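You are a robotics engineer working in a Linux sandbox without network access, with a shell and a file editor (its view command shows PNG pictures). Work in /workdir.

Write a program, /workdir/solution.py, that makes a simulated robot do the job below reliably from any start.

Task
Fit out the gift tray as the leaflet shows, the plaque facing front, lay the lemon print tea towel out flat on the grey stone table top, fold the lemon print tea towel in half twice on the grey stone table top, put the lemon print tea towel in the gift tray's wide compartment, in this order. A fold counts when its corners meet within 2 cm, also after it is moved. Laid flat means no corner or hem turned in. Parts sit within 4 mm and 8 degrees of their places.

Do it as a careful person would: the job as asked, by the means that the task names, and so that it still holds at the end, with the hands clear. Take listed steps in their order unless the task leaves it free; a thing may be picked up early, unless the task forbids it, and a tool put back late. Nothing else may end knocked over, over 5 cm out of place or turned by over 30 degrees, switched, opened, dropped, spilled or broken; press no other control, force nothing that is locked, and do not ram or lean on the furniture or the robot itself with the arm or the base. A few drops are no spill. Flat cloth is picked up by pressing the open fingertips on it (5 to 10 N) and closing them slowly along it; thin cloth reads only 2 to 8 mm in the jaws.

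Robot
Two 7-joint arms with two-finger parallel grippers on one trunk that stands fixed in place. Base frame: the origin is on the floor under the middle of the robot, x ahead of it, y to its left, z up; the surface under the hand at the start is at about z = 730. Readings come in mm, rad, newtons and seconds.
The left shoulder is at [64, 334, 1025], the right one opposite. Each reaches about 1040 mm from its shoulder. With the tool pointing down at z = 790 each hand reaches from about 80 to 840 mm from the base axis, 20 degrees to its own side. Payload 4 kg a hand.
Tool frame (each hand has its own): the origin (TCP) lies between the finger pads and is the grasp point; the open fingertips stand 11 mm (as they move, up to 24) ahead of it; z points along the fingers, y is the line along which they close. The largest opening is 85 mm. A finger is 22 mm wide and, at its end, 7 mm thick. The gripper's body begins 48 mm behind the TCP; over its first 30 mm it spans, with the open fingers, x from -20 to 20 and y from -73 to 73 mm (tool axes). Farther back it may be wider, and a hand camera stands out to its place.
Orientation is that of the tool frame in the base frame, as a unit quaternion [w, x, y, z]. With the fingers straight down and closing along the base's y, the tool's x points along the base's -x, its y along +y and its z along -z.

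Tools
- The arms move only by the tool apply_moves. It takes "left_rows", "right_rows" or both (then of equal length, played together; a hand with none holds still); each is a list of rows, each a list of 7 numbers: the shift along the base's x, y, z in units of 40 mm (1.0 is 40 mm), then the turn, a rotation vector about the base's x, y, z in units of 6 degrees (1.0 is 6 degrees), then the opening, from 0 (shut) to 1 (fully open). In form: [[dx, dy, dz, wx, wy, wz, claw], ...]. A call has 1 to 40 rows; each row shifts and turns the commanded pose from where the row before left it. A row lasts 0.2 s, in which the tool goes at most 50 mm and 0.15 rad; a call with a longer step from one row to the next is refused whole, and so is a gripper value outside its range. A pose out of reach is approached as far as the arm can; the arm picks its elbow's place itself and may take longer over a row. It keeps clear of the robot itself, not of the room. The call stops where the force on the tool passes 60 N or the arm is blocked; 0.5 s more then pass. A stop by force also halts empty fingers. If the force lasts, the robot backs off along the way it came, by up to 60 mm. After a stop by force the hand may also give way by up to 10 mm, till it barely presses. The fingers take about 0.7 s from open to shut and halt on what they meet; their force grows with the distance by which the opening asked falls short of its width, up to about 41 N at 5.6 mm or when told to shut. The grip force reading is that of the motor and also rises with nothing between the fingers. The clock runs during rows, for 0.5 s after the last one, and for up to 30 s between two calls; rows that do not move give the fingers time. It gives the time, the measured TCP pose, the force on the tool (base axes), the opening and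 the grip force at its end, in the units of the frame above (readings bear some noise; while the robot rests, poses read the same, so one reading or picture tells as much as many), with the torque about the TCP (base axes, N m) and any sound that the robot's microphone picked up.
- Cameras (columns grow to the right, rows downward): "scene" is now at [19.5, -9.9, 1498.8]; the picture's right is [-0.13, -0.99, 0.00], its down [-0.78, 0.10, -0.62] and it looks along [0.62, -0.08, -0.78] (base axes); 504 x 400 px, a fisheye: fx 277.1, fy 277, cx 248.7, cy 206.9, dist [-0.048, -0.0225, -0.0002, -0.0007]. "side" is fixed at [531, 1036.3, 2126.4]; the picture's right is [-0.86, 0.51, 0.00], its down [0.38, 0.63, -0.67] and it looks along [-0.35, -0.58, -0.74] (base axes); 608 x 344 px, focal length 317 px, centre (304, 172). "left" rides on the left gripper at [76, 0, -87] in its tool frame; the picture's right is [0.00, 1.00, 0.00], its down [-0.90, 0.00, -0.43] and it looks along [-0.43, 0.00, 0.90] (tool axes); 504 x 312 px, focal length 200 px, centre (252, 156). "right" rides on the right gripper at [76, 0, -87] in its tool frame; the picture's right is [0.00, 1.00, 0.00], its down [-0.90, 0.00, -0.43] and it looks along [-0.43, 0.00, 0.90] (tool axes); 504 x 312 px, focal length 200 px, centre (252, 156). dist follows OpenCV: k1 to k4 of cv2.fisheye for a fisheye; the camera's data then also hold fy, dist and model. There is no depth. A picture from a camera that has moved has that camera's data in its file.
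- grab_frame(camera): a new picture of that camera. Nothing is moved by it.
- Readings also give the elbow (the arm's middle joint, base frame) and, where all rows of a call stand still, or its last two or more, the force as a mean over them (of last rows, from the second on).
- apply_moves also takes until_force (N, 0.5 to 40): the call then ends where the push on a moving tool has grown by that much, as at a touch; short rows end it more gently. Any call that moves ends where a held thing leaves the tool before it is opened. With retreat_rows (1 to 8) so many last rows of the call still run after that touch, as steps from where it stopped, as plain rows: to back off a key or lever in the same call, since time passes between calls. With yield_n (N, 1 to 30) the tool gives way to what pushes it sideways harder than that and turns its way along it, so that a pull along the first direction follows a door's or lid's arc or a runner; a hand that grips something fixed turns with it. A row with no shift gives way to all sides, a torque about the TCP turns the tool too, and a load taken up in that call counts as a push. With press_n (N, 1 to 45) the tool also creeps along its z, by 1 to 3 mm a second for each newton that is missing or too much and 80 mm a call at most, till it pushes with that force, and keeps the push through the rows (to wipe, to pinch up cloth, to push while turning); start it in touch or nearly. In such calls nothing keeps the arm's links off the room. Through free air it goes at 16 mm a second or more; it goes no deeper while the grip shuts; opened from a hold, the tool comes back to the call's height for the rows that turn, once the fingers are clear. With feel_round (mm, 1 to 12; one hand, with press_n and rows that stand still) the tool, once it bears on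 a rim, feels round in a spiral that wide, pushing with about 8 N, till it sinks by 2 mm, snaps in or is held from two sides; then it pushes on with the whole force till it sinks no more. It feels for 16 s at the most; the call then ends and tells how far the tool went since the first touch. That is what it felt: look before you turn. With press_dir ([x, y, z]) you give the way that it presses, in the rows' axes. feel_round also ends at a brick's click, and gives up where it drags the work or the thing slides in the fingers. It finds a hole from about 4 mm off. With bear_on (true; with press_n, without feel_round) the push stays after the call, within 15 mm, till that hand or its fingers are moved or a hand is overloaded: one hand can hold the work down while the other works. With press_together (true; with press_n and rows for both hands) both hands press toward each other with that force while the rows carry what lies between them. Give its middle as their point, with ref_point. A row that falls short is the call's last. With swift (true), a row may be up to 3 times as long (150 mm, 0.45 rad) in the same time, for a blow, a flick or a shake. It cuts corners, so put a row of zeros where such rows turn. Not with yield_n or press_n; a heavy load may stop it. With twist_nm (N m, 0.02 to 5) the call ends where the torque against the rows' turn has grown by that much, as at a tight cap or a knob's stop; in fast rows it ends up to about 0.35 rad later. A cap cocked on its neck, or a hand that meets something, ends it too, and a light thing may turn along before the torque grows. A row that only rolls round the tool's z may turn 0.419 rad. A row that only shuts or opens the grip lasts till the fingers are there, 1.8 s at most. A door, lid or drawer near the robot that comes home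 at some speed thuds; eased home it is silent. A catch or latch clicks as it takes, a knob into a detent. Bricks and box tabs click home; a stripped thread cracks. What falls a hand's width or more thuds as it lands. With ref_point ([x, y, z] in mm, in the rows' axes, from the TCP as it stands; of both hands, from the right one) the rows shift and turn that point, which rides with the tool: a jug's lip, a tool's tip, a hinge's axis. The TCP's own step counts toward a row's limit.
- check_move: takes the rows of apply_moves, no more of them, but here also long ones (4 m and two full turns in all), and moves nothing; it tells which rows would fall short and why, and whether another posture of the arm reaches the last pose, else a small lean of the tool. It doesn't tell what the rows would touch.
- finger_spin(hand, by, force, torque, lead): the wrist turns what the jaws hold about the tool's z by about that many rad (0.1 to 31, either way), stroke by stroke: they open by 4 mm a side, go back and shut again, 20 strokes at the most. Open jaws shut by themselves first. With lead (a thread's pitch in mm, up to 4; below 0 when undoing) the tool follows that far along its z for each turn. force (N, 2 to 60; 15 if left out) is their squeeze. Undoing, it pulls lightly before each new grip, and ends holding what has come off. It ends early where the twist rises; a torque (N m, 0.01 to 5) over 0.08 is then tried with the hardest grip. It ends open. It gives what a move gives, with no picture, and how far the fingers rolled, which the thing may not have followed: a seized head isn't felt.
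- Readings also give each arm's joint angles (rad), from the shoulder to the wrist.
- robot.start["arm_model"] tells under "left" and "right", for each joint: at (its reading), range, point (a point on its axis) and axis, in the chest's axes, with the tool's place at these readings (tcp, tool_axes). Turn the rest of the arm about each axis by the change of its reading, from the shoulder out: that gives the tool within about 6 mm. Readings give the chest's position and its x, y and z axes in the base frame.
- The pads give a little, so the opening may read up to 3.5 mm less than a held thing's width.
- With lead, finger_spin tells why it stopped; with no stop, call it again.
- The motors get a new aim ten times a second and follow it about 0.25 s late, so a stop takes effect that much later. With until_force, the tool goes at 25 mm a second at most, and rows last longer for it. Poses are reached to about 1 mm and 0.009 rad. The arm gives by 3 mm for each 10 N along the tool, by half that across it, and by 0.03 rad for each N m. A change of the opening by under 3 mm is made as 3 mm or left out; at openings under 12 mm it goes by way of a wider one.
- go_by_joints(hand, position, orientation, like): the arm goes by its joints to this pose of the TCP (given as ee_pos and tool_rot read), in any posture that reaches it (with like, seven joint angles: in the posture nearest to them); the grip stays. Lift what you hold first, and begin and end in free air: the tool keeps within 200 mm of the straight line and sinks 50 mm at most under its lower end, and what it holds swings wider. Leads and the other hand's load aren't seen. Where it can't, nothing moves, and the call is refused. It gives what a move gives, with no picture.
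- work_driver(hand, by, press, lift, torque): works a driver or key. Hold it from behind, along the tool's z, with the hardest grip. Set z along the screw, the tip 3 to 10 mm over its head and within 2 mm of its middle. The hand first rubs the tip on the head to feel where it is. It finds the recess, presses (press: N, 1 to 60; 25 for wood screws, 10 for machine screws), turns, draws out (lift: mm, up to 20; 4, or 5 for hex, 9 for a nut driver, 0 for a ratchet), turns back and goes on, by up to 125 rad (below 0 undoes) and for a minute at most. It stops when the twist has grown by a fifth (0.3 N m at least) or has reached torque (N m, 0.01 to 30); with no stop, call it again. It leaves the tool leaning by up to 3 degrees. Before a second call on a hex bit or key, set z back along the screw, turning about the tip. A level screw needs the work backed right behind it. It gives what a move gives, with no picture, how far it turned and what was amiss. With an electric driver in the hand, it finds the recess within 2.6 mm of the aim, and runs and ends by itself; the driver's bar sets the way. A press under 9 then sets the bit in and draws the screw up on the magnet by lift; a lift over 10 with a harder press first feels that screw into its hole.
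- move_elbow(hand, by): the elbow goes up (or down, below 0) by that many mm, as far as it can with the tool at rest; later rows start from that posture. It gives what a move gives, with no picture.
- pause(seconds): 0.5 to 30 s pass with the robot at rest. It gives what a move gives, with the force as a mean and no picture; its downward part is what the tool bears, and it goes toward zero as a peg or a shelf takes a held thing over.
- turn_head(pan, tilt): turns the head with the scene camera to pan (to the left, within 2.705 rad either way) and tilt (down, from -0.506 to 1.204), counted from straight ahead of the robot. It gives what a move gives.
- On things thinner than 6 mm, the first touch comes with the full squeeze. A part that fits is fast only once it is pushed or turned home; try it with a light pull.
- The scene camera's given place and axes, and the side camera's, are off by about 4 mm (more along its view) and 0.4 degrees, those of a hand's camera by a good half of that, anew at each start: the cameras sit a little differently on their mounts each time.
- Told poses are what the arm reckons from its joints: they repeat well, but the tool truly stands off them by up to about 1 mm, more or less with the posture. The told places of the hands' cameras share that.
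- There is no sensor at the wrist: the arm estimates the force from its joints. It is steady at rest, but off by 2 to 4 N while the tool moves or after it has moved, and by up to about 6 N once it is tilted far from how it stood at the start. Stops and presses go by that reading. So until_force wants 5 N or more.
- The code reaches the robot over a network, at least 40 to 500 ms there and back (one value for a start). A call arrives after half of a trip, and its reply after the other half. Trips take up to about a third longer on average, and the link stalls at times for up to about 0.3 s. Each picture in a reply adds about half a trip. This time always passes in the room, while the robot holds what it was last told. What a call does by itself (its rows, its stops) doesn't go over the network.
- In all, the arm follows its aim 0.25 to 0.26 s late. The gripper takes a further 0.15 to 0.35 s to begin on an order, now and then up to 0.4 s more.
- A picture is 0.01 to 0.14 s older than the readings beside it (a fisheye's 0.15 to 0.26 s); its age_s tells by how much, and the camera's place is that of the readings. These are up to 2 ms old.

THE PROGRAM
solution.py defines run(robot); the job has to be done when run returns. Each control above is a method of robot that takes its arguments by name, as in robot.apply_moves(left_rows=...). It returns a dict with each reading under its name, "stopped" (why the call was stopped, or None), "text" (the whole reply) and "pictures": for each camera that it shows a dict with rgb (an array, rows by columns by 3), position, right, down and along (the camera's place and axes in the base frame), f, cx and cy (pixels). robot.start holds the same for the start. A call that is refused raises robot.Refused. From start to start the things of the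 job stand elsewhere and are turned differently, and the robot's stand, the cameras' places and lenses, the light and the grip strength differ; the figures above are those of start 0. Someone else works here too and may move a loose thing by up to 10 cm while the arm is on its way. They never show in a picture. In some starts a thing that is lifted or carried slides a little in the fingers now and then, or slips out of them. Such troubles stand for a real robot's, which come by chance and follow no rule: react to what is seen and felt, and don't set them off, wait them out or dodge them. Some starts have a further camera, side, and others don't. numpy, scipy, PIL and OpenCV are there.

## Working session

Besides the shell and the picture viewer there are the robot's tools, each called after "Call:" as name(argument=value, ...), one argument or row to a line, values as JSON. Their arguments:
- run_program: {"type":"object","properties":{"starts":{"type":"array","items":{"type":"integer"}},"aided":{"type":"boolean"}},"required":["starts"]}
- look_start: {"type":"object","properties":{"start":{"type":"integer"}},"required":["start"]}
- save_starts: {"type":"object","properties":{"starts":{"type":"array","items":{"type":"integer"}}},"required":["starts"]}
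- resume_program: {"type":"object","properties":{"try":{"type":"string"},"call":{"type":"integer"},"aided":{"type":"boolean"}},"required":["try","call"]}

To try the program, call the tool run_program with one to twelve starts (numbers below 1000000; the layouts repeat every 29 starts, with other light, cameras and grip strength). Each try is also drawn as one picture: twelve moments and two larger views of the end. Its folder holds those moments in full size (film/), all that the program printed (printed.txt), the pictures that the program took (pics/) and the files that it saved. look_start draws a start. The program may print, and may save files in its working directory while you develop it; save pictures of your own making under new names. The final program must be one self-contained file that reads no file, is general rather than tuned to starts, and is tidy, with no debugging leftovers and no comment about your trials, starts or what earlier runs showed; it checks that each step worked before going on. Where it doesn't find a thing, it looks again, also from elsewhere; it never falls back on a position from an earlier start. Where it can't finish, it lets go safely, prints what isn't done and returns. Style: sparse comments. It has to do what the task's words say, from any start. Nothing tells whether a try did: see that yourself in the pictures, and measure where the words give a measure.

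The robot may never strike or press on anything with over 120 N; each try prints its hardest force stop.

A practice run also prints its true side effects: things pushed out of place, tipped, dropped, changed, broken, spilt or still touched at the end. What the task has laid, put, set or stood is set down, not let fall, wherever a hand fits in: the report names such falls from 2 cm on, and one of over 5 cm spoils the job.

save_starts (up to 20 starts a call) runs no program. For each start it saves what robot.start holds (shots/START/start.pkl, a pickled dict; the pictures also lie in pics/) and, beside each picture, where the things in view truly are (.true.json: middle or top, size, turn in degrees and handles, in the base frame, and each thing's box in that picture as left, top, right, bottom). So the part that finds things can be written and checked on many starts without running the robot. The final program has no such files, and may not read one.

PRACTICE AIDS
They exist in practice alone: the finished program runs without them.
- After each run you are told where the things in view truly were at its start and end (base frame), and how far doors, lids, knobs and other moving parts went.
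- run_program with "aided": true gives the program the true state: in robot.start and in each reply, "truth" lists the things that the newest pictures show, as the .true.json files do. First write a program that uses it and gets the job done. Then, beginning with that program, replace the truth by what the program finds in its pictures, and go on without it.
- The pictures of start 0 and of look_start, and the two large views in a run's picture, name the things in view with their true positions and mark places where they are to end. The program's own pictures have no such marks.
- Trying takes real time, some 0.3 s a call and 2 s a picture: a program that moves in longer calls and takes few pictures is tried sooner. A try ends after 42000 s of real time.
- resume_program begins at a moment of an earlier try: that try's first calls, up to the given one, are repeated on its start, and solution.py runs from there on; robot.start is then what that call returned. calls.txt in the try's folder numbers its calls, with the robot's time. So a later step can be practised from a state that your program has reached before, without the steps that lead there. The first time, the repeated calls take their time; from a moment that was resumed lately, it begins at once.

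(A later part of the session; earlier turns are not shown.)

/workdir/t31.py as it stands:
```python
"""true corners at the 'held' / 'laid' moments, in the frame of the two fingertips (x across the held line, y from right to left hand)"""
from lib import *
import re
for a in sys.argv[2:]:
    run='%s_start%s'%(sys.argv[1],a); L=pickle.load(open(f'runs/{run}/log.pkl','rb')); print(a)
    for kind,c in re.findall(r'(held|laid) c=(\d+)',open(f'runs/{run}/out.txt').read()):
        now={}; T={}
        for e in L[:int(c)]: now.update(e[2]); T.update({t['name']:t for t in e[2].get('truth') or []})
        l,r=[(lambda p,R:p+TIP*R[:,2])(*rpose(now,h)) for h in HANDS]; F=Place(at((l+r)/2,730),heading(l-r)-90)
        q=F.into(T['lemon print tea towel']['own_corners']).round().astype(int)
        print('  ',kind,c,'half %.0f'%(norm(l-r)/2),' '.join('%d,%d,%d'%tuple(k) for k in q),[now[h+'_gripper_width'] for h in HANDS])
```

```bash
cd /workdir && cat src/u_towel.py src/v_fold.py
```

```text
PINCH = 50.0
RIDGE = 19.0


def closing(opening):
    """Claw values that shut slowly, and at the last in one step."""
    return np.minimum(np.r_[opening, np.linspace(opening, 11, int(opening / 4.5)), 0, 0, 0], opening) / JAW


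def drape(start, end, hang):
    """(ahead, height, roll) for fingertips that draw what hangs under them over the table till it lies."""
    drag = end - start - hang
    return [(start, hang + 50, 0), (start + 5, hang + 22, 0), (start + 0.8 * drag + 8, hang - 22, 0),
            (end - 0.5 * hang, 0.48 * hang, 0), (end - 40, 32, 0), (end - 12, 14, 0), (end, 5, 0)]


def sweep(end, flap):
    """The last of a drape with a flap ahead of the fingers: back while that comes down, then on again."""
    return [(end - 0.35 * flap, flap + 14, 0), (end - 0.9 * flap - 10, 0.62 * flap, 0), (end - 1.5 * flap - 12, 8, 0), (end, 7, 0)]


class Lift:
    """Both hands go up from their pinches, swing round, and follow a path (ahead, height, roll) in a frame."""

    def __init__(self, tips, yaws, swing, place, path):
        self.tips, self.yaws, self.swing, self.place, self.path = tips, yaws, swing, place, path
        self.top = place.out([path[0][0], 0, path[0][1]])
        self.middle = (tips["left"] + tips["right"]) / 2

    def stops(self, span, centres):
        arms = {h: tip - self.middle if span is None else unit(tip - self.middle) * span / 2 for h, tip in self.tips.items()}
        return {h: [(centre + turn(UP, turned) @ arms[h], self.yaws[h] + turned,
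                     np.radians(roll) * direction(self.place.yaw + 90 + turned - self.swing)) for centre, turned, roll in centres]
                for h in HANDS}

    def rise(self, span=None, roll=0.0, shares=(0.05, 0.95, 1)):
        return self.stops(span, [(at(self.middle, self.middle[2] + t * (self.top - self.middle)[2]), 0, (1 - t) * roll) for t in shares])

    def onward(self, span=None):
        way = at(self.top - self.middle, 0)
        shares = np.sin(np.linspace(0, np.pi / 2, int(max(norm(way) / 19, abs(self.swing) / 4.5, 3)))) ** 2
        centres = [(self.top - (1 - t) * way, t * self.swing, 0) for t in shares]
        centres += [(self.place.out([ahead, 0, height]), self.swing, roll) for ahead, height, roll in self.path[:1] * 7 + self.path]
        return self.stops(span, centres)


class Clother(Slider):
    """Pinches, carries and lays down cloth."""

    def front(self, u, shift=0.0, low=60.0, high=345.0, yaw=0.0):
        """A place on the table in front of the robot, as far as these bounds along the table allow."""
        return self.table.inner([u, np.clip(self.table.into([460, 0, 0])[1] + shift, low, high), 0], yaw)

    @property
    def bed(self):
        return self.front(230)

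    def wait(self, h):
        """Holds a hand up beside the bed, over the table."""
        spot = self.bed.out([60, SIDE[h] * 340, 300])
        self.travel(h, *self.holding(h, spot, self.arm[h].azimuth(spot)), self.floor() + 200, JAW)

    def cloth_seen(self, h, target, distance, yaws, whole=True):
        """Looks at the towel from above; from further places too if the whole is wanted and some is not clear."""
        sheet = Sheet(self.table, (-40, -340), (620, 640), 1.5)
        allowed = (self.room(sheet.points + 2 * UP) > 0) | (self.table.into(sheet.points)[..., 0] < 1)
        pics, cloth = [], None
        for attempt in range(4):
            pics.append(unburnt(self.look(h, target, distance, yaws)))
            try:
                cloth = Cloth(sheet, *sheet.draw(pics, 3), allowed)
            except Trouble:
                target = self.bed.out([0, 220 * (-1) ** attempt, 0])
                continue
            rim = near(cloth.mask, 4) & (cloth.depth < 6)
            hidden = rim & (~cloth.seen | (sheet.glare(cloth.colour) > 1.17) & (attempt == 0))
            if hidden.sum() < 25 or not whole:
                break
            target = self.bed.into(sheet.points[blobs(hidden)[0]].mean(0))
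            target = self.bed.out(np.clip(target, [-110, -220, 0], [210, 160, 0]))
        if cloth is None:
            raise Trouble("the towel is not found")
        return cloth

    def view_bed(self, target=None, distance=440.0):
        self.withdraw()
        self.wait("left")
        return self.cloth_seen("right", self.bed.origin if target is None else target, distance, self.bed.yaw + np.array([0, -15, 15]))

    def holding(self, h, tip, yaw, lean=(0, 0, 0), level=False):
        """The pose with the fingertips at a point; level keeps both tips equally high."""
        R = joined(yaw, lean)
        p, R = self.arm[h].eased(tip, R, TIP, R[:, 1] if level else None, 50 if level else 76)
        if not level and tip[2] < self.floor() + 12:
            even = self.holding(h, tip, yaw, R[:, 1] * (R[:, 1] @ lean), True)
            if self.arm[h].strain(*even) < 0.8 and even[1][2, 0] > -0.5:
                return even
        low = p[2] + TIP * R[2, 2] - 11 * abs(R[2, 0]) - 7 * abs(R[2, 1]) - self.floor()
        return p + max(0, -low) * UP, R

    def tip(self, h):
        p, R = self.aim[h]
        return p + TIP * R[:, 2]

    def yaw(self, h):
        return split(self.aim[h][1])[0]

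    def pinch_cost(self, h, tip, yaw, opening=PINCH, lean=(0, 0, 0)):
        p, R = self.holding(h, at(tip, self.floor()), yaw, lean, True)
        if R[2, 0] < -0.5:
            return np.inf, (p, R)
        return self.cost(h, p, R, opening, room=15) + 3 * (1 + R[2, 2]), (p, R)

    def aside(self, h, p, R):
        """A pose above this one and off to the hand's own side, clear of the other arm."""
        tip = at(p + TIP * R[:, 2], self.floor() + 110) + [0, 110 * SIDE[h], 0]
        return self.dodged(h, *self.holding(h, tip, split(R)[0]))

    def approach(self, poses, opening, gap=20.0):
        crowded = len(poses) == 2 and self.apart(poses) < 140 and max(norm(self.pos(h) - p) for h, (p, _) in poses.items()) > 70
        for h, (p, R) in poses.items():
            stop = self.aside(h, p, R) if crowded else (p + gap * UP, R)
            self.travel(h, *stop, self.floor() + 130 * (norm(self.pos(h) - p) > 70), opening)
        if crowded and self.move({h: [(p + z * UP, R) for z in (90, gap)] for h, (p, R) in poses.items()}):
            raise Trouble("the hands do not get to the towel together")

    def withdraw(self):
        if self.apart(self.aim) < 140:
            self.move({h: [self.aside(h, *self.aim[h])] for h in HANDS})

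    def stand_on(self, poses, opening):
        self.approach(poses, opening, 28)
        for h, (p, _) in poses.items():
            self.touch(h, p - 14 * UP)

    def pinch(self, poses, opening):
        """Pinches the cloth under these poses; folds that spring out of the closing jaws do not matter."""
        self.stand_on(poses, opening)
        for attempt in range(3):
            with suppress(Slipped):
                return self.play({h: [(at(p, self.aim[h][0][2]), R, claw) for claw in closing(opening)] for h, (p, R) in poses.items()},
                                 press_n=8, press_dir=DOWN)
            opening = min(map(self.width, poses))

    def let_go(self, hands, opening=PINCH, rise=90.0):
        self.grip(hands, opening, rows=2)
        self.move({h: [(self.aim[h][0] + z * UP, None) for z in (15, rise)] for h in hands}, step=25)

    def paired(self, stops):
        """Poses for both hands at their stops, leant apart as far as is needed to keep the arms clear of each other."""
        sideways = 3 * ramp(stops[0][0][2] - self.floor(), 50, 150)
        axis, options = left_of(unit(unit(stops[0][0] - stops[1][0]) + [0, sideways, 0])), []
        for angle in np.radians(range(0, 28, 3)):
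            poses = {h: self.holding(h, tip, yaw, lean + SIDE[h] * angle * axis) for h, (tip, yaw, lean) in zip(HANDS, stops)}
            options.append((self.apart(poses), poses))
            if options[-1][0] > 38:
                break
        return max(options, key=lambda option: option[0])[1]

    def posed(self, ways):
        if len(ways) == 1:
            return {h: [self.holding(h, *stop) for stop in way] for h, way in ways.items()}
        pairs = [self.paired(stops) for stops in zip(ways["left"], ways["right"])]
        return {h: [poses[h] for poses in pairs] for h in HANDS}

    def carry(self, ways, step=30.0, **options):
        """Moves fingertips that hold cloth through lists of (point, yaw, lean)."""
        stopped = self.move(self.posed(ways), step=step, **options)
        if min(self.width(h) for h in ways) < 0.4:
            raise Slipped("the towel slips out of the fingers")
        if stopped and not options:
            raise Trouble("the arms do not get through with the towel: " + stopped)
        return stopped

    def way_cost(self, ways):
        """Counts strain, lack of room, and how far the hands have to lean otherwise than wanted, most of all near the table."""
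        poses, cost = self.posed(ways), 0
        for h in HANDS:
            for (p, R), (tip, yaw, lean) in zip(poses[h], ways[h]):
                off = (1 - R[:, 2] @ joined(yaw, lean)[:, 2]) * (12 if tip[2] < self.floor() + 60 else 2)
                cost = max(cost, self.cost(h, p, R, 10, room=15 - 11 * bool(lean.any())) + off)
        gap = min(self.apart(dict(zip(HANDS, pair))) for pair in zip(*poses.values()))
        return cost + (np.inf if gap < 25 else max(0, 1 - gap / 60))

    def best_lift(self, pairs, lays, span=None):
        """The easiest way to lift by one of these pairs of points and to lay down by one of these (frame, path), with its cost.
        A pair's first point comes to lie on the frame's left."""
        lifts, best = [], (np.inf, None)
        for pair, hands in product(pairs, (HANDS, HANDS[::-1])):
            tips, ridge = dict(zip(hands, pair)), heading(pair[0] - pair[1])
            for sides in ((0, 180), (180, 180), (0, 0), (180, 0)):
                yaws = dict(zip(hands, ridge + np.array(sides)))
                costs, poses = zip(*(self.pinch_cost(h, tips[h], yaws[h]) for h in HANDS))
                for rank, (place, path) in enumerate(lays if self.apart(dict(zip(HANDS, poses))) > 20 else []):
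                    lift = Lift(tips, yaws, wrap(place.yaw + 90 - ridge), place, path)
                    ways = {h: way[:1] + way[::-4] for h, way in lift.onward(span).items()}
                    twist = max(abs(wrap(yaw - self.arm[h].azimuth(p))) for h in HANDS for p, yaw, _ in ways[h])
                    lifts.append((sum(costs) + rank / 20 + (twist / 140) ** 8 + abs(lift.swing) / 300, lift, ways))
        for cost, lift, ways in sorted(lifts, key=lambda option: option[0]):
            if cost < best[0]:
                best = min(best, (cost + self.way_cost(ways), lift), key=lambda option: option[0])
        return best

    def pinch_both(self, lift, openings, least=1.5):
        """Pinches with both hands, and anew with one that holds too little."""
        hands = HANDS[::-1]
        for opening in openings:
            self.pinch({h: self.pinch_cost(h, lift.tips[h], lift.yaws[h])[1] for h in hands}, opening)
            hands = [h for h in hands if self.width(h) < least]
            if not hands:
                return
            self.let_go(hands, opening, rise=28)
        raise Trouble("the fingers get no hold on the towel")

    def put_down(self):
        """Sets down whatever cloth a hand still holds."""
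        for h in HANDS:
            self.aim[h] = self.pose(h)
        low = [h for h in HANDS if self.tip(h)[2] < self.floor() + 160 and self.room(at(self.tip(h), self.floor())) > 30]
        if low:
            self.move({h: [(self.pos(h) - max(self.tip(h)[2] - self.floor() - 25, 0) * UP, None)] for h in low}, step=25)
            self.let_go(low)
        holding = [h for h in HANDS if 0.4 < self.width(h) < 20]
        if len(holding) == 1:
            self.wait(other(holding[0]))
        if holding:
            span = min(norm(self.tip("left") - self.tip("right")), 300) if len(holding) > 1 else 160
            spots = {h: self.bed.out([-30, SIDE[h] * span / 2, 30]) for h in holding}
            self.move(self.posed({h: [(at(spot, z), self.arm[h].azimuth(spot), np.zeros(3))
                                      for z in (max(self.tip(h)[2], spot[2] + 150), spot[2])] for h, spot in spots.items()}), step=30)
            self.let_go(holding)


class Spreader(Clother):
    """Spreads the towel: hung from a line near one end, as on a clothesline, it is drawn over the table and laid down."""

    def has_room(self, place, behind, length, width):
        """Whether a cloth lies on the table there, with nothing in its way from this far behind its middle."""
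        lying = self.table.into(place.out(grid_of((-length / 2, length / 2), (-width / 2, width / 2), (0,))))
        swept = place.out(grid_of(np.linspace(-behind, length / 2, 9), np.linspace(-width / 2, width / 2, 7), (2,)))
        return lying[:, 0].min() > 15 and lying[:, 1].max() < TABLE_HALF - 20 and self.room(swept, ("tray", "board", "leaflet")).min() > 12

    def lays(self, line):
        held = max(line.flap, 30)
        start, end = -line.length / 2 - 75, line.length / 2 - held
        path = drape(start, end, line.length - held - RIDGE)
        if line.flap:
            path = [stop for stop in path if stop[1] > line.flap + 10] + sweep(end, line.flap - RIDGE)
        yaws = (90, -90) if line.length == LONG else (0, 180)
        places = [self.front(240 if yaw == 0 else 205, shift, yaw=yaw) for shift in (0, 50, -50, 100) for yaw in yaws]
        return [(place, path) for place in places if self.has_room(place, -start, line.length, line.width)][:6]

    def next_lay(self, cloth):
        """The best line that both hands reach and the lift by it, if there is one."""
        best = (np.inf, None)
        for line in sorted([*cloth.hem_lines(), *cloth.tip_lines(PINCH)], key=lambda line: line.cost)[:8]:
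            if line.cost + 0.5 < best[0]:
                pairs = [line.ends] if line.flap else [line.ends, line.ends[::-1]]
                cost, lift = self.best_lift(pairs, self.lays(line), line.width - 2 * INSET)
                best = min(best, (line.cost + cost / 2, (line, lift)), key=lambda option: option[0])
        return best[1]

    def lay_anew(self, line, lift):
        self.pinch_both(lift, (PINCH, 58))
        self.carry(lift.rise(), 40)
        span, whole = norm(np.subtract(*line.ends)), line.width - 2 * INSET - 3
        if span < whole - 5:
            taut = self.carry(lift.rise(whole, shares=(1,)), 10, until_force=7)
            span = norm(self.tip("left") - self.tip("right")) - 5 * bool(taut)
        self.carry(lift.onward(span))
        self.let_go(HANDS)

    def smooth(self, slack, ends):
        """Draws a pleat out with the shut fingers of both hands, which slide on the cloth once it is taut."""
        pull, options = unit(ends[0] - ends[1]) * (slack / 2 + 7), []
        for hands, sides in product((HANDS, HANDS[::-1]), product((90, -90), repeat=2)):
            ways = {h: [(at(end + t * sense * pull, self.floor()), heading(pull) + side, np.zeros(3)) for t in (0, 1)]
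                    for h, end, sense, side in zip(hands, ends, (1, -1), sides)}
            twist = sum(abs(wrap(way[0][1] - self.arm[h].azimuth(way[0][0]))) for h, way in ways.items())
            options.append((self.way_cost(ways) + twist / 400, ways))
        cost, ways = min(options, key=lambda option: option[0])
        if cost == np.inf:
            raise Trouble("the hands do not reach the towel together")
        poses = self.posed(ways)
        self.stand_on({h: poses[h][0] for h in HANDS[::-1]}, 0)
        self.move({h: [self.aim[h], (self.aim[h][0] + b[0] - a[0], b[1])] for h, (a, b) in poses.items()}, step=6, press_n=6, press_dir=DOWN)
        self.move({h: [(self.aim[h][0] + 70 * UP, None)] for h in HANDS}, step=25)

    def loosen(self, cloth):
        """Hangs the towel from one hand and draws it out along the table."""
        options = []
        for nook, h, side in product(cloth.tips, HANDS, range(0, 360, 45)):
            yaw = heading(nook.inward) + side
            tip = cloth.room_for(nook.tip, direction(yaw + 90), PINCH)
            cost, pose = self.pinch_cost(h, tip, yaw)
            twist = wrap(yaw - self.arm[h].azimuth(tip))
            options.append((cost + norm(tip - nook.tip) / 30 + (twist / 90) ** 2 - 2 * nook.true, h, pose, tip, twist))
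        cost, h, pose, tip, twist = min(options, key=lambda option: option[0])
        if cost == np.inf:
            raise Lost("the towel lies out of reach")
        self.park(other(h), 30)
        self.pinch({h: pose}, PINCH)
        place = self.front(190, yaw=90 * SIDE[h])
        stops = [tip + z * UP for z in (20, 200, 400)] + [place.out([ahead, 0, z]) for ahead, z, _ in drape(-230, 230, 400)]
        self.carry({h: [(p, self.arm[h].azimuth(p) + twist, np.zeros(3)) for p in stops]}, 40)
        self.let_go([h])

    def spread(self, tries=28):
        best = idle = pulls = 0
        for attempt in range(tries):
            cloth = self.view_bed()
            if cloth.lies_flat(8 + 2 * pulls):
                return cloth
            try:
                if cloth.is_open() and pulls < 4 and cloth.gathers()[0] >= 8 + 2 * pulls:
                    pulls += 1
                    self.smooth(*cloth.gathers())
                    continue
                share, pulls = cloth.area / (LONG * SHORT), 0
                best, idle = (share, 0) if share > min(best + 0.05, 0.75) else (best, idle + 1)
                lay = idle < 2 + (len(cloth.corners) > 2) and self.next_lay(cloth)
                if lay:
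                    self.lay_anew(*lay)
                else:
                    best = 0
                    self.loosen(cloth)
            except Lost:
                raise
            except Trouble:
                self.put_down()
        raise Lost("the towel does not come to lie flat")


TWO_LAYERS = 3.6
DRAW, PACK_HANG = 144.0, 140.0
RELEASE = 23.0


def rolled(start, end, roll):
    """A drape that ends with the fingers pointing back along the cloth, so that its layers do not slide over each other."""
    path = drape(start, end, PACK_HANG)[:4] + [(end - 32, RELEASE + 18, 0), (end, RELEASE, 0)]
    return [(ahead, height, share * roll) for (ahead, height, _), share in zip(path, (0, 0, 0.2, 0.65, 1, 1))]


class Folder(Spreader):
    """Folds the spread towel: lifted along its middle line, the halves hang evenly and are laid down together."""

    pack = None

    def lift_for(self, pairs, places, path):
        lift = self.best_lift(pairs, [(place, path) for place in places])[1]
        if lift is None:
            raise Trouble("the hands do not reach the towel together")
        return lift

    def first_fold(self, cloth):
        a, b, c, d = cloth.quad()
        pair, start, hang = cloth.across((a + d) / 2, (b + c) / 2, INSET), -LONG / 4 - 80, (LONG - PINCH) / 2
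        places = [self.front(215, shift - 60 * sense, 50, 370 - 60 * sense, 90 * sense) for shift in (0, 50, 100) for sense in (1, -1)]
        places = [place for place in places if self.has_room(place, -start, LONG / 2, SHORT)]
        lift = self.lift_for([pair, pair[::-1]], places, drape(start, hang - LONG / 4, hang))
        self.pinch_both(lift, (PINCH, 58, 66))
        self.carry(lift.rise(), 24)
        self.carry(lift.onward(), 24)
        self.let_go(HANDS, 26)
        self.pack = lift.place

    def drawn_pinch(self, poses, lead, way, opening):
        """Pinches both layers: at the fold first, then at the open hems while the cloth is drawn along, so that the table lets the lower one go."""
        rear, claws = other(lead), closing(opening)
        row = lambda h, shift, claw: (at(poses[h][0], self.aim[h][0][2]) + shift * way, poses[h][1], claw)
        self.approach(poses, opening, 8)
        self.touch(lead, poses[lead][0] - 14 * UP)
        self.play({lead: [row(lead, 0.02 * k, claw) for k, claw in enumerate(claws)]}, press_n=6, press_dir=DOWN)
        for attempt in range(3):
            self.touch(rear, poses[rear][0] - 14 * UP)
            self.play({h: [row(h, DRAW * (k + 1) / len(claws), claw * (h == rear)) for k, claw in enumerate(claws)] for h in HANDS},
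                      press_n=6, press_dir=DOWN)
            if self.width(rear) >= TWO_LAYERS:
                return
            self.move({h: [(poses[h][0] + shift * way + 3 * UP, None) for shift in (DRAW, 0)] for h in HANDS}, step=12)
            self.play({rear: [row(rear, 0, claw) for claw in claws[::-3]]}, press_n=4, press_dir=DOWN)
            self.go(rear, poses[rear][0] + 8 * UP, claw=opening / JAW)
        raise Trouble("the fingers do not get both layers")

    def second_fold(self, cloth, opening=57.0):
        a, b, c, d = cloth.quad()
        pair = cloth.across((c + d) / 2, (a + b) / 2, 21)
        way = unit(pair[0] - pair[1])
        way *= np.sign(way @ self.pack.R[:, 0])
        place = self.front(150, 30, 100, 440)
        lift = self.lift_for([pair + DRAW * way], [place], rolled(-160, 60, 45))
        poses = {h: self.pinch_cost(h, lift.tips[h] - DRAW * way, lift.yaws[h])[1] for h in HANDS[::-1]}
        self.drawn_pinch(poses, max(HANDS, key=lambda h: lift.tips[h] @ way), way, opening)
        self.lay_pack(lift)

    def lay_pack(self, lift, roll=0.0):
        self.carry(lift.rise(roll=roll), 24)
        self.carry(lift.onward(), 24)
        upper = {h: R[:, 1] * np.sign(R[2, 1]) for h, (_, R) in self.aim.items()}
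        self.play({h: [(p + t * 9 * upper[h], R, 26 / JAW) for t in (0, 0.01, 0.6, 1)] for h, (p, R) in self.aim.items()})
        self.move({h: [(p - 40 * R[:, 2] + z * UP, R) for z in (0, 50)] for h, (p, R) in self.aim.items()}, step=15)
        self.pack = lift.place

    def serving_place(self):
        """Where the tray stands to the right of the folded towel, its compartment toward it."""
        return self.table.inner([205, self.table.into(self.pack.origin)[1] - 345, 0], -112)

    def take_pack(self, lift, way, opening=44.0, height=7.5):
        pose = lambda h, gap, rise=0: (lift.tips[h] + gap / 2 * way + (height + tip_ahead(gap) - 1.5 + rise) * UP, tool(lift.yaws[h]))
        self.approach({h: pose(h, opening) for h in HANDS[::-1]}, opening, 35)
        self.move({h: [pose(h, opening)] for h in HANDS}, step=15)
        gaps = list(np.linspace(opening, 0, 10))
        self.play({h: [(*pose(h, max(a, 5)), b / JAW) for a, b in zip(gaps + [0], gaps[1:] + [0, 0])] for h in HANDS})
        return 0

    def put_in_tray(self, cloth):
        a, b, c, d = cloth.quad()
        way, along = left_of(unit(b - c)), unit(c - b)
        pair = cloth.across(*(cloth.rim(end, -way) - 25 * way for end in (c - 22 * along, b + 22 * along)), 22)
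        path = [(-115, PACK_HANG + 85, 0), (-110, PACK_HANG + 38, 0)] + rolled(-98, 57, 38)[1:]
        lift = self.lift_for([pair], [self.tray.inner([-46, 0, TRAY_FLOOR], 180)], path)
        self.lay_pack(lift, self.take_pack(lift, way))
```

```bash
cd /workdir && cat exp_head.py exp_towel.py x6.py tw.sh; ls runs | tr '\n' ' ' | cut -c1-1500; cat runs/035_start130/pics/000_scene.true.json 2>/dev/null | head -c 100; ls runs/035_start130 | head -20
```

```text
import time,pickle
LOG=[]; TRUTH={}
_call=Rig.call
OUT=open('out.txt','w')
def P(*a): print(*a,file=OUT,flush=True)
def call(self,name,**a):
    t=time.time(); r=_call(self,name,**a)
    for o in r.get('truth') or []: TRUTH[o['name']]=o
    LOG.append((name,a,{k:v for k,v in r.items() if k!='pictures'},time.time()-t))
    if name=='grab_frame': pickle.dump(LOG,open('log.pkl','wb'))
    odd=[l[:130] for l in r['text'].split('\n') if 'short' in l or ('stopped' in l and 'as was asked' not in l)]
    if odd and name!='check_move': P('  !',len(LOG),odd)
    return r
Rig.call=call
def thing(g,n):
    for o in g.robot.start.get('truth') or []: TRUTH.setdefault(o['name'],o)
    for t in TRUTH.values():
        if n in t['name']: return t
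NAMES={'divider':'tray divider','plaque':'gift plaque','candle':'citrus candle','green cup':'green gift cup','yellow cup':'yellow gift cup','blue cup':'blue gift cup'}
def err(a,b): return np.r_[b.into(a.origin)[:2],wrap(a.yaw-b.yaw)].round(1).tolist() if a is not None else None
def plc(o): return Place(at(o['centre'],730),o['yaw'])
def true_place(g,part):
    o=thing(g,NAMES[part.name]); return Place(o['centre'],o['yaw']-(90 if part is PLAQUE else 0),o['tilt'] if o['tilt']>10 else 0)
def L(v,n=1): return np.round(v,n).tolist()
T0=time.time()
def guarded(f):
    def run(robot):
        try: f(robot)
        except Exception:
            import traceback; P(traceback.format_exc()[-450:])
        pickle.dump(LOG,open('log.pkl','wb'))
    return run
def tw(g): return thing(g,'towel')
def cor(g): return np.array(tw(g)['own_corners'])
T0=time.time()
def say(g,m):
    P('%s c=%d t=%.0f r=%.0f'%(m,len(LOG),g.now['time'],time.time()-T0),(g.table.into(cor(g))).round().astype(int).tolist(),tw(g)['lies_open'],g.width('left'),g.width('right'))
def show_cloth(c,extra=()):
    im=np.clip(c.colour*150,0,255).astype(np.uint8)[...,::-1].copy(); im[~c.seen]//=3
    ix=lambda p:tuple(int(v) for v in np.round(c.sheet.index(p)[::-1]))
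    for p,h in zip(c.outline,c.hemmed):
        if not h: cv2.circle(im,ix(p),1,(255,0,255),-1)
    for n in c.tips: cv2.circle(im,ix(n.tip),7,(0,0,255) if n.true else (255,255,255),2)
    for p in extra: cv2.drawMarker(im,ix(np.array(p)),(0,0,0),cv2.MARKER_TILTED_CROSS,9,1)
    return im
def calls():
    return len(LOG)
class Dev(TrayDev,Folder):
    n=0; im=None
    def frame(s,c):
        r=super().frame(c); f=lambda p:(p.origin.tolist(),p.yaw)
        if getattr(s,'towel',0): LOG[-1][2]['state']=dict(table=f(s.table),tray=f(s.tray),board=f(s.board),leaflet=f(s.leaflet),pack=s.pack and f(s.pack),mount=s.mount.tolist(),grey={k:v.tolist() for k,v in s.grey.items()})
        return r
    def save(s):
        k=int(np.clip(s.last.sheet.index(s.last.middle)[1]-204,0,s.im.shape[1]-407)); cv2.imwrite('cloth_%02d.png'%s.n,s.im[:400,k:k+407][::-1,::-1])
    def cloth_seen(s,*a,**k):
        c=super().cloth_seen(*a,**k); s.n+=1; s.last=c; s.im=show_cloth(c,cor(s)); s.save()
        q=c.corners; say(s,'S%d%s a=%.2f n=%d'%(s.n,a[0][0],c.area/LONG/SHORT,len(q))+(' %s %s hem=%.2f'%([round(norm(a.tip-b.tip)) for a,b in zip(q,q[1:]+q[:1])],[round(c.blunt(k)) for k in q],c.hemmed.mean()) if len(q)==4 else ''))
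        return c
    def pinch(s,poses,*a,**k):
        for h,pose in poses.items() if s.im is not None else ():
            tip=pose[0]+TIP*pose[1][:,2]; ix=lambda p:tuple(int(v) for v in np.round(s.last.sheet.index(p)[::-1]))
            o=(a[0] if a else PINCH)/2+3
            for e in (o,-o): cv2.line(s.im,ix(tip+e*pose[1][:,1]-11*unit(at(pose[1][:,0],0))),ix(tip+e*pose[1][:,1]+11*unit(at(pose[1][:,0],0))),(255,0,0) if h=='left' else (0,0,0),3)
            s.save()
        w=super().pinch(poses,*a,**k); P('   pinch',*['%s %s/%.0f'%(h,s.width(h),s.now[h+'_grasp_force']) for h in poses]); return w
    def slide(s,name,a,b,*k):
        n=len(LOG); tr=lambda:plc(thing(s,'wooden gift' if name=='tray' else 'cup board')); e0=err(a,tr()); r=super().slide(name,a,b,*k)
        P('   slid',name,'seen',e0,round(norm(a.origin-b.origin)),round(wrap(b.yaw-a.yaw)),'F',max(round(norm(e[2].get(h+'_contact_force',0))) for e in LOG[n:] for h in HANDS),'MISS'*(r is a)); return r
    def carry(s,ways,*a,**k):
        r=super().carry(ways,*a,**k)
        if k: P('   stretched',[s.width(h) for h in ways],'%.0f'%norm(s.tip('left')-s.tip('right')),'taut' if r else '')
        return r
    def lay_anew(s,line,lift):
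        P('   lay flap %.0f cost %.1f span %.0f yaw %.0f swing %.0f'%(line.flap,line.cost,norm(np.subtract(*line.ends)),wrap(lift.place.yaw-s.table.yaw),lift.swing)); super().lay_anew(line,lift)
    def smooth(s,a,b): P('   smooth %.0f %.0f'%(a,norm(b[0]-b[1]))); super().smooth(a,b)
    def loosen(s,c): P('   loosen'); super().loosen(c)
    def put_down(s):
        import traceback; P('   put_down',traceback.format_exc().split('\n')[-2][11:]); super().put_down()
def gaps(g):
    c=cor(g); return sorted(round(norm(c[i]-c[j])) for i in range(4) for j in range(i))
class Again:
    def __init__(s,robot):
        s.r=robot; s.start=dict(robot.start); s.start.update(robot.pause(seconds=0.5)); now=dict(s.start); s.start.update(STATE['start']); s.now=now
        s.start['pictures']={'scene':{'position':np.array([20,0,1499.])}}; s.start['truth']=robot.start.get('truth')
    def __getattr__(s,k): return getattr(s.r,k)
def resumed(robot,cls=Dev):
    r=Again(robot); g=cls(r); g.now.update(r.now); S=STATE
    g.set_table(Place(*S['table'])); g.set_tray(Place(*S['tray'])); g.set_board(Place(*S['board'])); g.leaflet=Place(*S['leaflet'])
    g.solids["leaflet"]=[easel(g.leaflet,(-215,-104,-50),(215,96,270),26)]; g.mount=np.array(S['mount'],float); g.grey={k:np.array(v) for k,v in S['grey'].items()}
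    g.towel=1; g.pack=S.get('pack') and Place(*S['pack'])
    for p in PARTS: g.note(p,g.seat(p))
    return g
def snaps(g,m=''):
    for h in HANDS: g.frame(h)
    say(g,m); P('   ',gaps(g),tw(g)['top_z'])
class X(Dev):
    def lay_pack(s,*a): snaps(s,'held'); super().lay_pack(*a); snaps(s,'up')
    def carry(s,ways,*a,**k):
        super().carry(ways,*a,**k)
        if len(ways['left'])>3: snaps(s,'laid')
@guarded
def run(robot):
    g=resumed(robot,X); cloth=g.view_bed(g.bed.origin,380); g.pack=Place(cloth.middle,90)
    g.second_fold(cloth); g.shift_tray(g.serving_place()); P('tray',err(g.tray,plc(thing(g,'wooden gift'))))
    cloth=g.view_bed(g.pack.origin,300); P('FOLD2',cloth.box()[1].round())
    g.put_in_tray(cloth); g.wait('left'); g.look('right',g.tray.out([-46,0,0]),300); P(L(g.tray.into(cor(g)),0),L(g.tray.into(tw(g)['corners']),0))
# tw.sh RUN [starts]: towel part of the logs, compact
r=$1; shift
for d in $( [ $# -gt 0 ] && for s in $@; do echo runs/${r}_start$s; done || ls -d runs/${r}_start* ); do echo -n "== ${d##*start} "; sed -n '/^TOWEL/,$p' $d/out.txt | sed 's/\[\[.*\]\]//; s/ c=.* r=[0-9]*//; s/ 8[45]\.[0-9] 8[45]\.[0-9]//; s/^\(S[0-9]*\)r a=/\1 /; s/\(hem=[0-9.]*\|n=[0-3]\) 0\.[0-9]*$/\1/; s/ hem=1.00//; s/ cost [-0-9.]*//; s/pinch right/p/; s/ left / /; s/ swing [-0-9]*//; s/\/[0-9]*//g; s/, /,/g' | cut -c1-110 | grep -v '^  !\|^TOWEL\|slid\|stretched\|^  File\|^    [a-z~^ ]' | tr '\n' '|' | sed 's/  */ /g'; echo; done
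003_start1 004_start1 005_start13 005_start23 005_start9 006_start0 006_start1 006_start11 006_start13 006_start14 006_start20 006_start6 006_start8 007_start0 007_start11 007_start6 007_start8 008_start8 009_start0 009_start11 009_start13 009_start14 009_start18 009_start20 009_start27 009_start3 009_start4 009_start6 009_start7 009_start8 010_start0 010_start10 010_start12 010_start14 010_start17 010_start19 010_start22 010_start27 010_start3 010_start4 010_start6 010_start8 011_start0 011_start10 011_start12 011_start14 011_start17 011_start19 011_start22 011_start27 011_start3 011_start4 011_start6 011_start8 012_start0 012_start1 012_start10 012_start11 012_start12 012_start17 012_start19 012_start22 012_start27 012_start3 012_start4 012_start7 013_start14 014_start1 014_start10 014_start11 014_start12 014_start18 014_start2 014_start21 014_start24 014_start27 014_start28 014_start7 014_start9 015_start29 015_start30 015_start31 015_start36 015_start38 015_start39 015_start41 015_start44 015_start47 015_start48 015_start50 015_start57 016_start10 017_start10 018_start10 019_start10 020_start10 021_start10 022_start58 022_start59 022_start61 022_start62 022_start64 022_start65 022_start66 022_start69 022_start71 022_start76 022_start80 022_start86 023_start101 023_start102 023_start103 023_start106 023_start108 023_start111 023_start114 023_start89 023_start92 023_start96 023_start97 023_start99 024_start66 025_start66 026_start66 027_start66 028_start66 029_start66 030_s
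calls.txt
cloth_01.png
cloth_02.png
cloth_03.png
cloth_04.png
cloth_05.png
cloth_06.png
cloth_07.png
cloth_08.png
cloth_09.png
cloth_10.png
cloth_11.png
cloth_12.png
cloth_13.png
cloth_14.png
film
film.png
log.pkl
out.txt
pics
```

```bash
cd /workdir && bash tw.sh 035 130 128 133 | cut -c1-220; python3 -c "
import json,glob
f=sorted(glob.glob('shots/0/pics/*scene.true.json'))[0]
d=json.load(open(f))
for t in (d if isinstance(d,list) else d.get('things',d)):
    s=json.dumps(t)
    if 'towel' in s or 'tray' in s[:60]: print(s[:900])
"
```

```text
== 130 S1 0.30 n=1 0.3| loosen| pinch 4.1|S2 0.38 n=0 0.37| lay flap 0 span 218 yaw 90| p 4.4 3.0|S3 0.68 n=1 0.69| lay flap 0 span 348 yaw 0| p 3.0 3.3|S4 0.77 n=1 0.77| lay flap 0 span 371 yaw 0| p 3.0 3.3|S5 0.72 n=1 
== 128 S1 0.32 n=1 0.3| lay flap 0 span 222 yaw 90| p 3.7 3.1|S2 0.45 n=2 0.46| lay flap 60 span 300 yaw 90| p 3.7 2.4|S3 0.50 n=1 0.5| lay flap 0 span 290 yaw 90| p 2.4 4.4|S4 0.50 n=1 0.5| lay flap 0 span 296 yaw 90| p
== 133 S1 0.31 n=0 0.3| loosen| p 2.9|S2 0.24 n=1 0.24| lay flap 0 span 206 yaw -90| p 6.7 3.6|S3 0.30 n=2 0.29| lay flap 0 span 182 yaw 90| p 2.9 3.6|S4 0.81 n=3 0.82| lay flap 56 span 410 yaw 0| p 4.1 4.1|S5 0.76 n=3 0
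{"name": "wooden gift tray", "centre": [465.0, -780.0, 748.0], "size": [300.0, 276.0, 36.0], "yaw": 173.0, "tilt": 0, "foot_top_z": [730.0, 766.0], "box": [383, 184, 451, 257]}
{"name": "tray divider", "centre": [443.0, -98.0, 761.0], "size": [6.0, 266.0, 46.0], "yaw": -68.0, "tilt": 0, "foot_top_z": [738.0, 784.0], "box": [235, 211, 282, 282]}
{"name": "lemon print tea towel", "centre": [443.0, -405.0, 748.0], "corners": [[385.0, -299.0, 731.0], [363.0, -563.0, 731.0], [574.0, -447.0, 731.0], [552.0, -337.0, 741.0]], "top_z": 798.0, "own_corners": [[508.0, -369.0, 731.0], [385.0, -299.0, 731.0], [418.0, -551.0, 731.0], [574.0, -447.0, 731.0]], "lies_open": 0.32, "box": [314, 207, 392, 264]}
{"name": "gift tray's wide compartment", "top": [511.0, -786.0, 736.0], "size": [190.0, 256.0], "yaw": 173.0}
```

```bash
cd /workdir && for s in 128 129 130 132 133 134 137 139; do echo "== $s"; sed -n '/^SPREAD/,$p' runs/035_start$s/out.txt | grep -v '^S[0-9]\|slid\|^  File\|^    [a-z~^ ]\|^  !' | cut -c1-150 | sed 's/, /,/g' | tr '\n' '|' | sed 's/  */ /g'; echo; done; python3 t31.py 035 129 130 134 | cut -c1-200
```

```text
== 128
SPREAD True 547 [309,450,309,437]| pinch right 2.7/14 left 2.7/12|FOLD1 [330. 232.] [312,216,325,221] [16,20,297,313,313,328]| drawn right 2.7/8| drawn left 2.7/21 right 2.7/8| drawn left 4.4/41 right 2.7/8| held c=407 [13,21,238,251,254,267] 4.4 2.7| laid c=412 [11,17,23,30,43,52] 4.1 2.7|FOLD2 [183. 237.] [150,220,183,209] [11,16,22,30,43,52]| held c=440 [11,12,14,39,42,52] 2.7 2.4| laid c=445 [24,38,128,149,163,183] 2.7 2.4|TRAY [24,38,128,149,163,183] [[34.0,-118.0,7.0],[-41.0,49.0,7.0],[-12.0,24.0,7.0],[38.0,-94.0,7.0]]|HOME c=479 t=1262 r=4852 [[111,-459,7],[254,-346,7],[237,-381,7],[134,-458,7]] 0.27 85.3 35.7|
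== 129
SPREAD True 413 [310,444,312,441]| pinch right 2.9/5 left 2.9/9|FOLD1 [331. 230.] [325,222,310,214] [13,16,302,315,317,330]| drawn left 2.9/7| drawn left 2.9/7 right 3.1/29| drawn left 2.9/7 right 3.1/6| drawn left 2.3/7 right 3.6/4| held c=326 [4,14,243,244,256,257] 2.3 3.6| laid c=331 [9,13,14,23,28,33] 2.3 3.1|FOLD2 [170. 240.] [158,216,142,233] [9,12,13,22,27,32]| held c=362 [8,9,12,22,26,33] 8.1 5.2| laid c=367 [8,17,19,22,24,37] 4.7 4.7||<run_path>.Trouble: the left hand does not get to [ 486. 371. 1053.]||
== 130
SPREAD True 456 [309,447,307,444]| pinch right 3.0/18 left 3.0/8|FOLD1 [320. 234.] [312,223,311,221] [5,5,310,311,312,313]| drawn left 4.1/43| drawn left 4.1/43 right 5.5/30| held c=371 [4,5,257,258,262,263] 4.1 5.5| laid c=376 [4,4,4,18,20,22] 4.1 5.5|FOLD2 [167. 237.] [159,234,158,225] [4,4,4,18,20,22]| held c=406 [4,4,4,18,20,22] 4.1 5.9| laid c=411 [5,6,7,7,9,9] 4.1 4.8|TRAY [5,6,7,7,10,10] [[38.0,106.0,10.0],[28.0,108.0,11.0],[32.0,105.0,7.0],[38.0,110.0,7.0]]|HOME c=446 t=1055 r=3929 [[296,-422,10],[298,-413,11],[297,-416,7],[301,-422,8]] 0.27 35.5 85.1|
== 132
SPREAD True 300 [309,447,306,440]| pinch right 3.1/4 left 2.7/8|FOLD1 [324. 231.] [315,219,315,223] [10,11,303,312,313,322]| drawn left 4.1/30| drawn left 4.1/30 right 3.1/6| drawn left 4.1/30 right 3.7/7| held c=410 [9,10,239,248,249,258] 4.1 3.7| laid c=415 [13,112,150,162,168,181] 4.1 3.7|FOLD2 [242. 268.] [146,221,158,266] [13,112,150,162,168,181]| held c=445 [8,108,152,160,168,175] 8.2 0.0|~~~~~~~~~~~~~~~^^^^|<run_path>.Slipped: the towel slips out of the fingers||
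== 133
SPREAD True 383 [310,440,308,448]| pinch right 2.9/6 left 2.9/7|FOLD1 [322. 232.] [310,220,313,224] [5,9,307,312,312,317]| drawn left 4.8/24| drawn left 4.3/24 right 3.6/8| held c=346 [5,6,252,257,257,261] 4.3 3.6| laid c=351 [6,11,16,18,27,28] 4.3 3.1|FOLD2 [171. 237.] [165,233,160,226] [7,10,16,19,27,29]| held c=381 [6,14,15,19,26,28] 6.0 2.9| laid c=386 [11,12,158,164,169,175] 4.8 2.9|TRAY [11,12,158,164,169,175] [[19.0,-68.0,7.0],[33.0,107.0,8.0],[37.0,95.0,7.0],[10.0,-60.0,7.0]]|HOME c=418 t=1114 r=4056 [[161,-437,7],[330,-430,10],[326,-437,7],[167,-428,7]] 0.29 85.2 35.5|
== 134
SPREAD True 380 [312,444,308,450]| pinch right 2.7/7 left 2.7/6|FOLD1 [323. 231.] [313,220,315,226] [7,24,304,310,314,320]| drawn left 3.5/6| drawn left 3.5/6 right 4.1/34| held c=397 [6,25,256,261,267,271] 3.5 4.1| laid c=402 [10,13,19,22,24,25] 3.2 3.5|FOLD2 [168. 237.] [157,229,160,225] [10,14,20,21,24,24]| held c=441 [9,13,17,23,25,25] 5.1 7.3| laid c=446 [2,21,22,28,28,29] 2.4 6.5|TRAY [2,21,22,28,28,29] [[41.0,106.0,9.0],[27.0,106.0,33.0],[21.0,116.0,7.0],[40.0,106.0,7.0]]|HOME c=475 t=1100 r=4024 [[387,-441,9],[385,-419,33],[396,-424,7],[386,-440,7]] 0.27 35.6 84.8|
== 137
SPREAD False 206 [300,446,301,435]| pinch right 2.8/8 left 3.2/3|FOLD1 [331. 230.] [313,220,321,214] [16,20,294,310,310,326]| drawn right 3.6/5| drawn left 14.0/25 right 2.8/4| held c=300 [14,19,245,259,263,277] 14.0 2.8| laid c=305 [13,153,196,207,254,260] 13.6 2.4|FOLD2 [219. 309.] [193,222,151,293] [11,153,196,206,256,260]| held c=339 [11,154,219,220,223,230] 0.0 0.0|~~~~~~~~~~~~~~~^^^^|<run_path>.Slipped: the towel slips out of the fingers||
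== 139
SPREAD False 189 [306,444,310,438]| pinch right 2.9/8 left 3.3/4|FOLD1 [322. 230.] [315,226,310,219] [6,9,307,311,313,317]| drawn right 5.9/16| drawn left 3.3/4 right 5.9/15| drawn left 3.5/11 right 5.9/15| drawn left 4.0/8 right 5.9/15| held c=321 [5,8,240,245,245,250] 4.0 5.9| laid c=326 [4,8,9,27,27,35] 3.5 4.0|FOLD2 [169. 241.] [163,233,166,227] [4,9,9,27,27,35]| held c=357 [7,9,14,21,27,35] 5.3 6.8| laid c=362 [15,35,89,103,123,137] 2.4 5.9|TRAY [15,34,91,105,124,138] [[48.0,1.0,14.0],[34.0,-89.0,9.0],[38.0,-103.0,7.0],[46.0,35.0,10.0]]|HOME c=398 t=863 r=3021 [[304,-467,15],[215,-459,9],[201,-464,7],[339,-462,10]] 0.25 36.3 85.1|
129
   held 326 half 91 -121,-115,1 -108,-113,6 136,-106,3 135,-103,1 [2.3, 3.6]
   laid 331 half 92 -138,-103,4 -112,-105,10 -142,-95,1 -130,-93,3 [2.3, 3.1]
   held 362 half 88 -139,-94,4 -115,-99,10 -144,-88,1 -132,-88,3 [8.1, 5.2]
   laid 367 half 87 -138,-100,15 -116,-99,17 -151,-88,23 -138,-92,12 [4.7, 4.7]
130
   held 371 half 93 -131,-109,1 -126,-111,1 132,-118,7 131,-115,4 [4.1, 5.5]
   laid 376 half 93 -140,-105,3 -136,-107,3 -121,-116,1 -139,-108,1 [4.1, 5.5]
   held 406 half 94 -141,-105,3 -137,-107,3 -122,-116,1 -140,-108,1 [4.1, 5.9]
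   laid 411 half 94 -142,-108,10 -134,-111,11 -136,-107,7 -142,-112,7 [4.1, 4.8]
134
   held 397 half 92 -137,-105,1 -125,-101,23 135,-108,3 130,-106,1 [3.5, 4.1]
   laid 402 half 94 -140,-100,2 -127,-94,23 -121,-102,1 -131,-94,1 [3.2, 3.5]
   held 441 half 91 -141,-115,2 -131,-109,24 -124,-115,1 -135,-109,1 [5.1, 7.3]
   laid 446 half 92 -147,-107,9 -133,-107,33 -128,-117,7 -146,-107,7 [2.4, 6.5]
```

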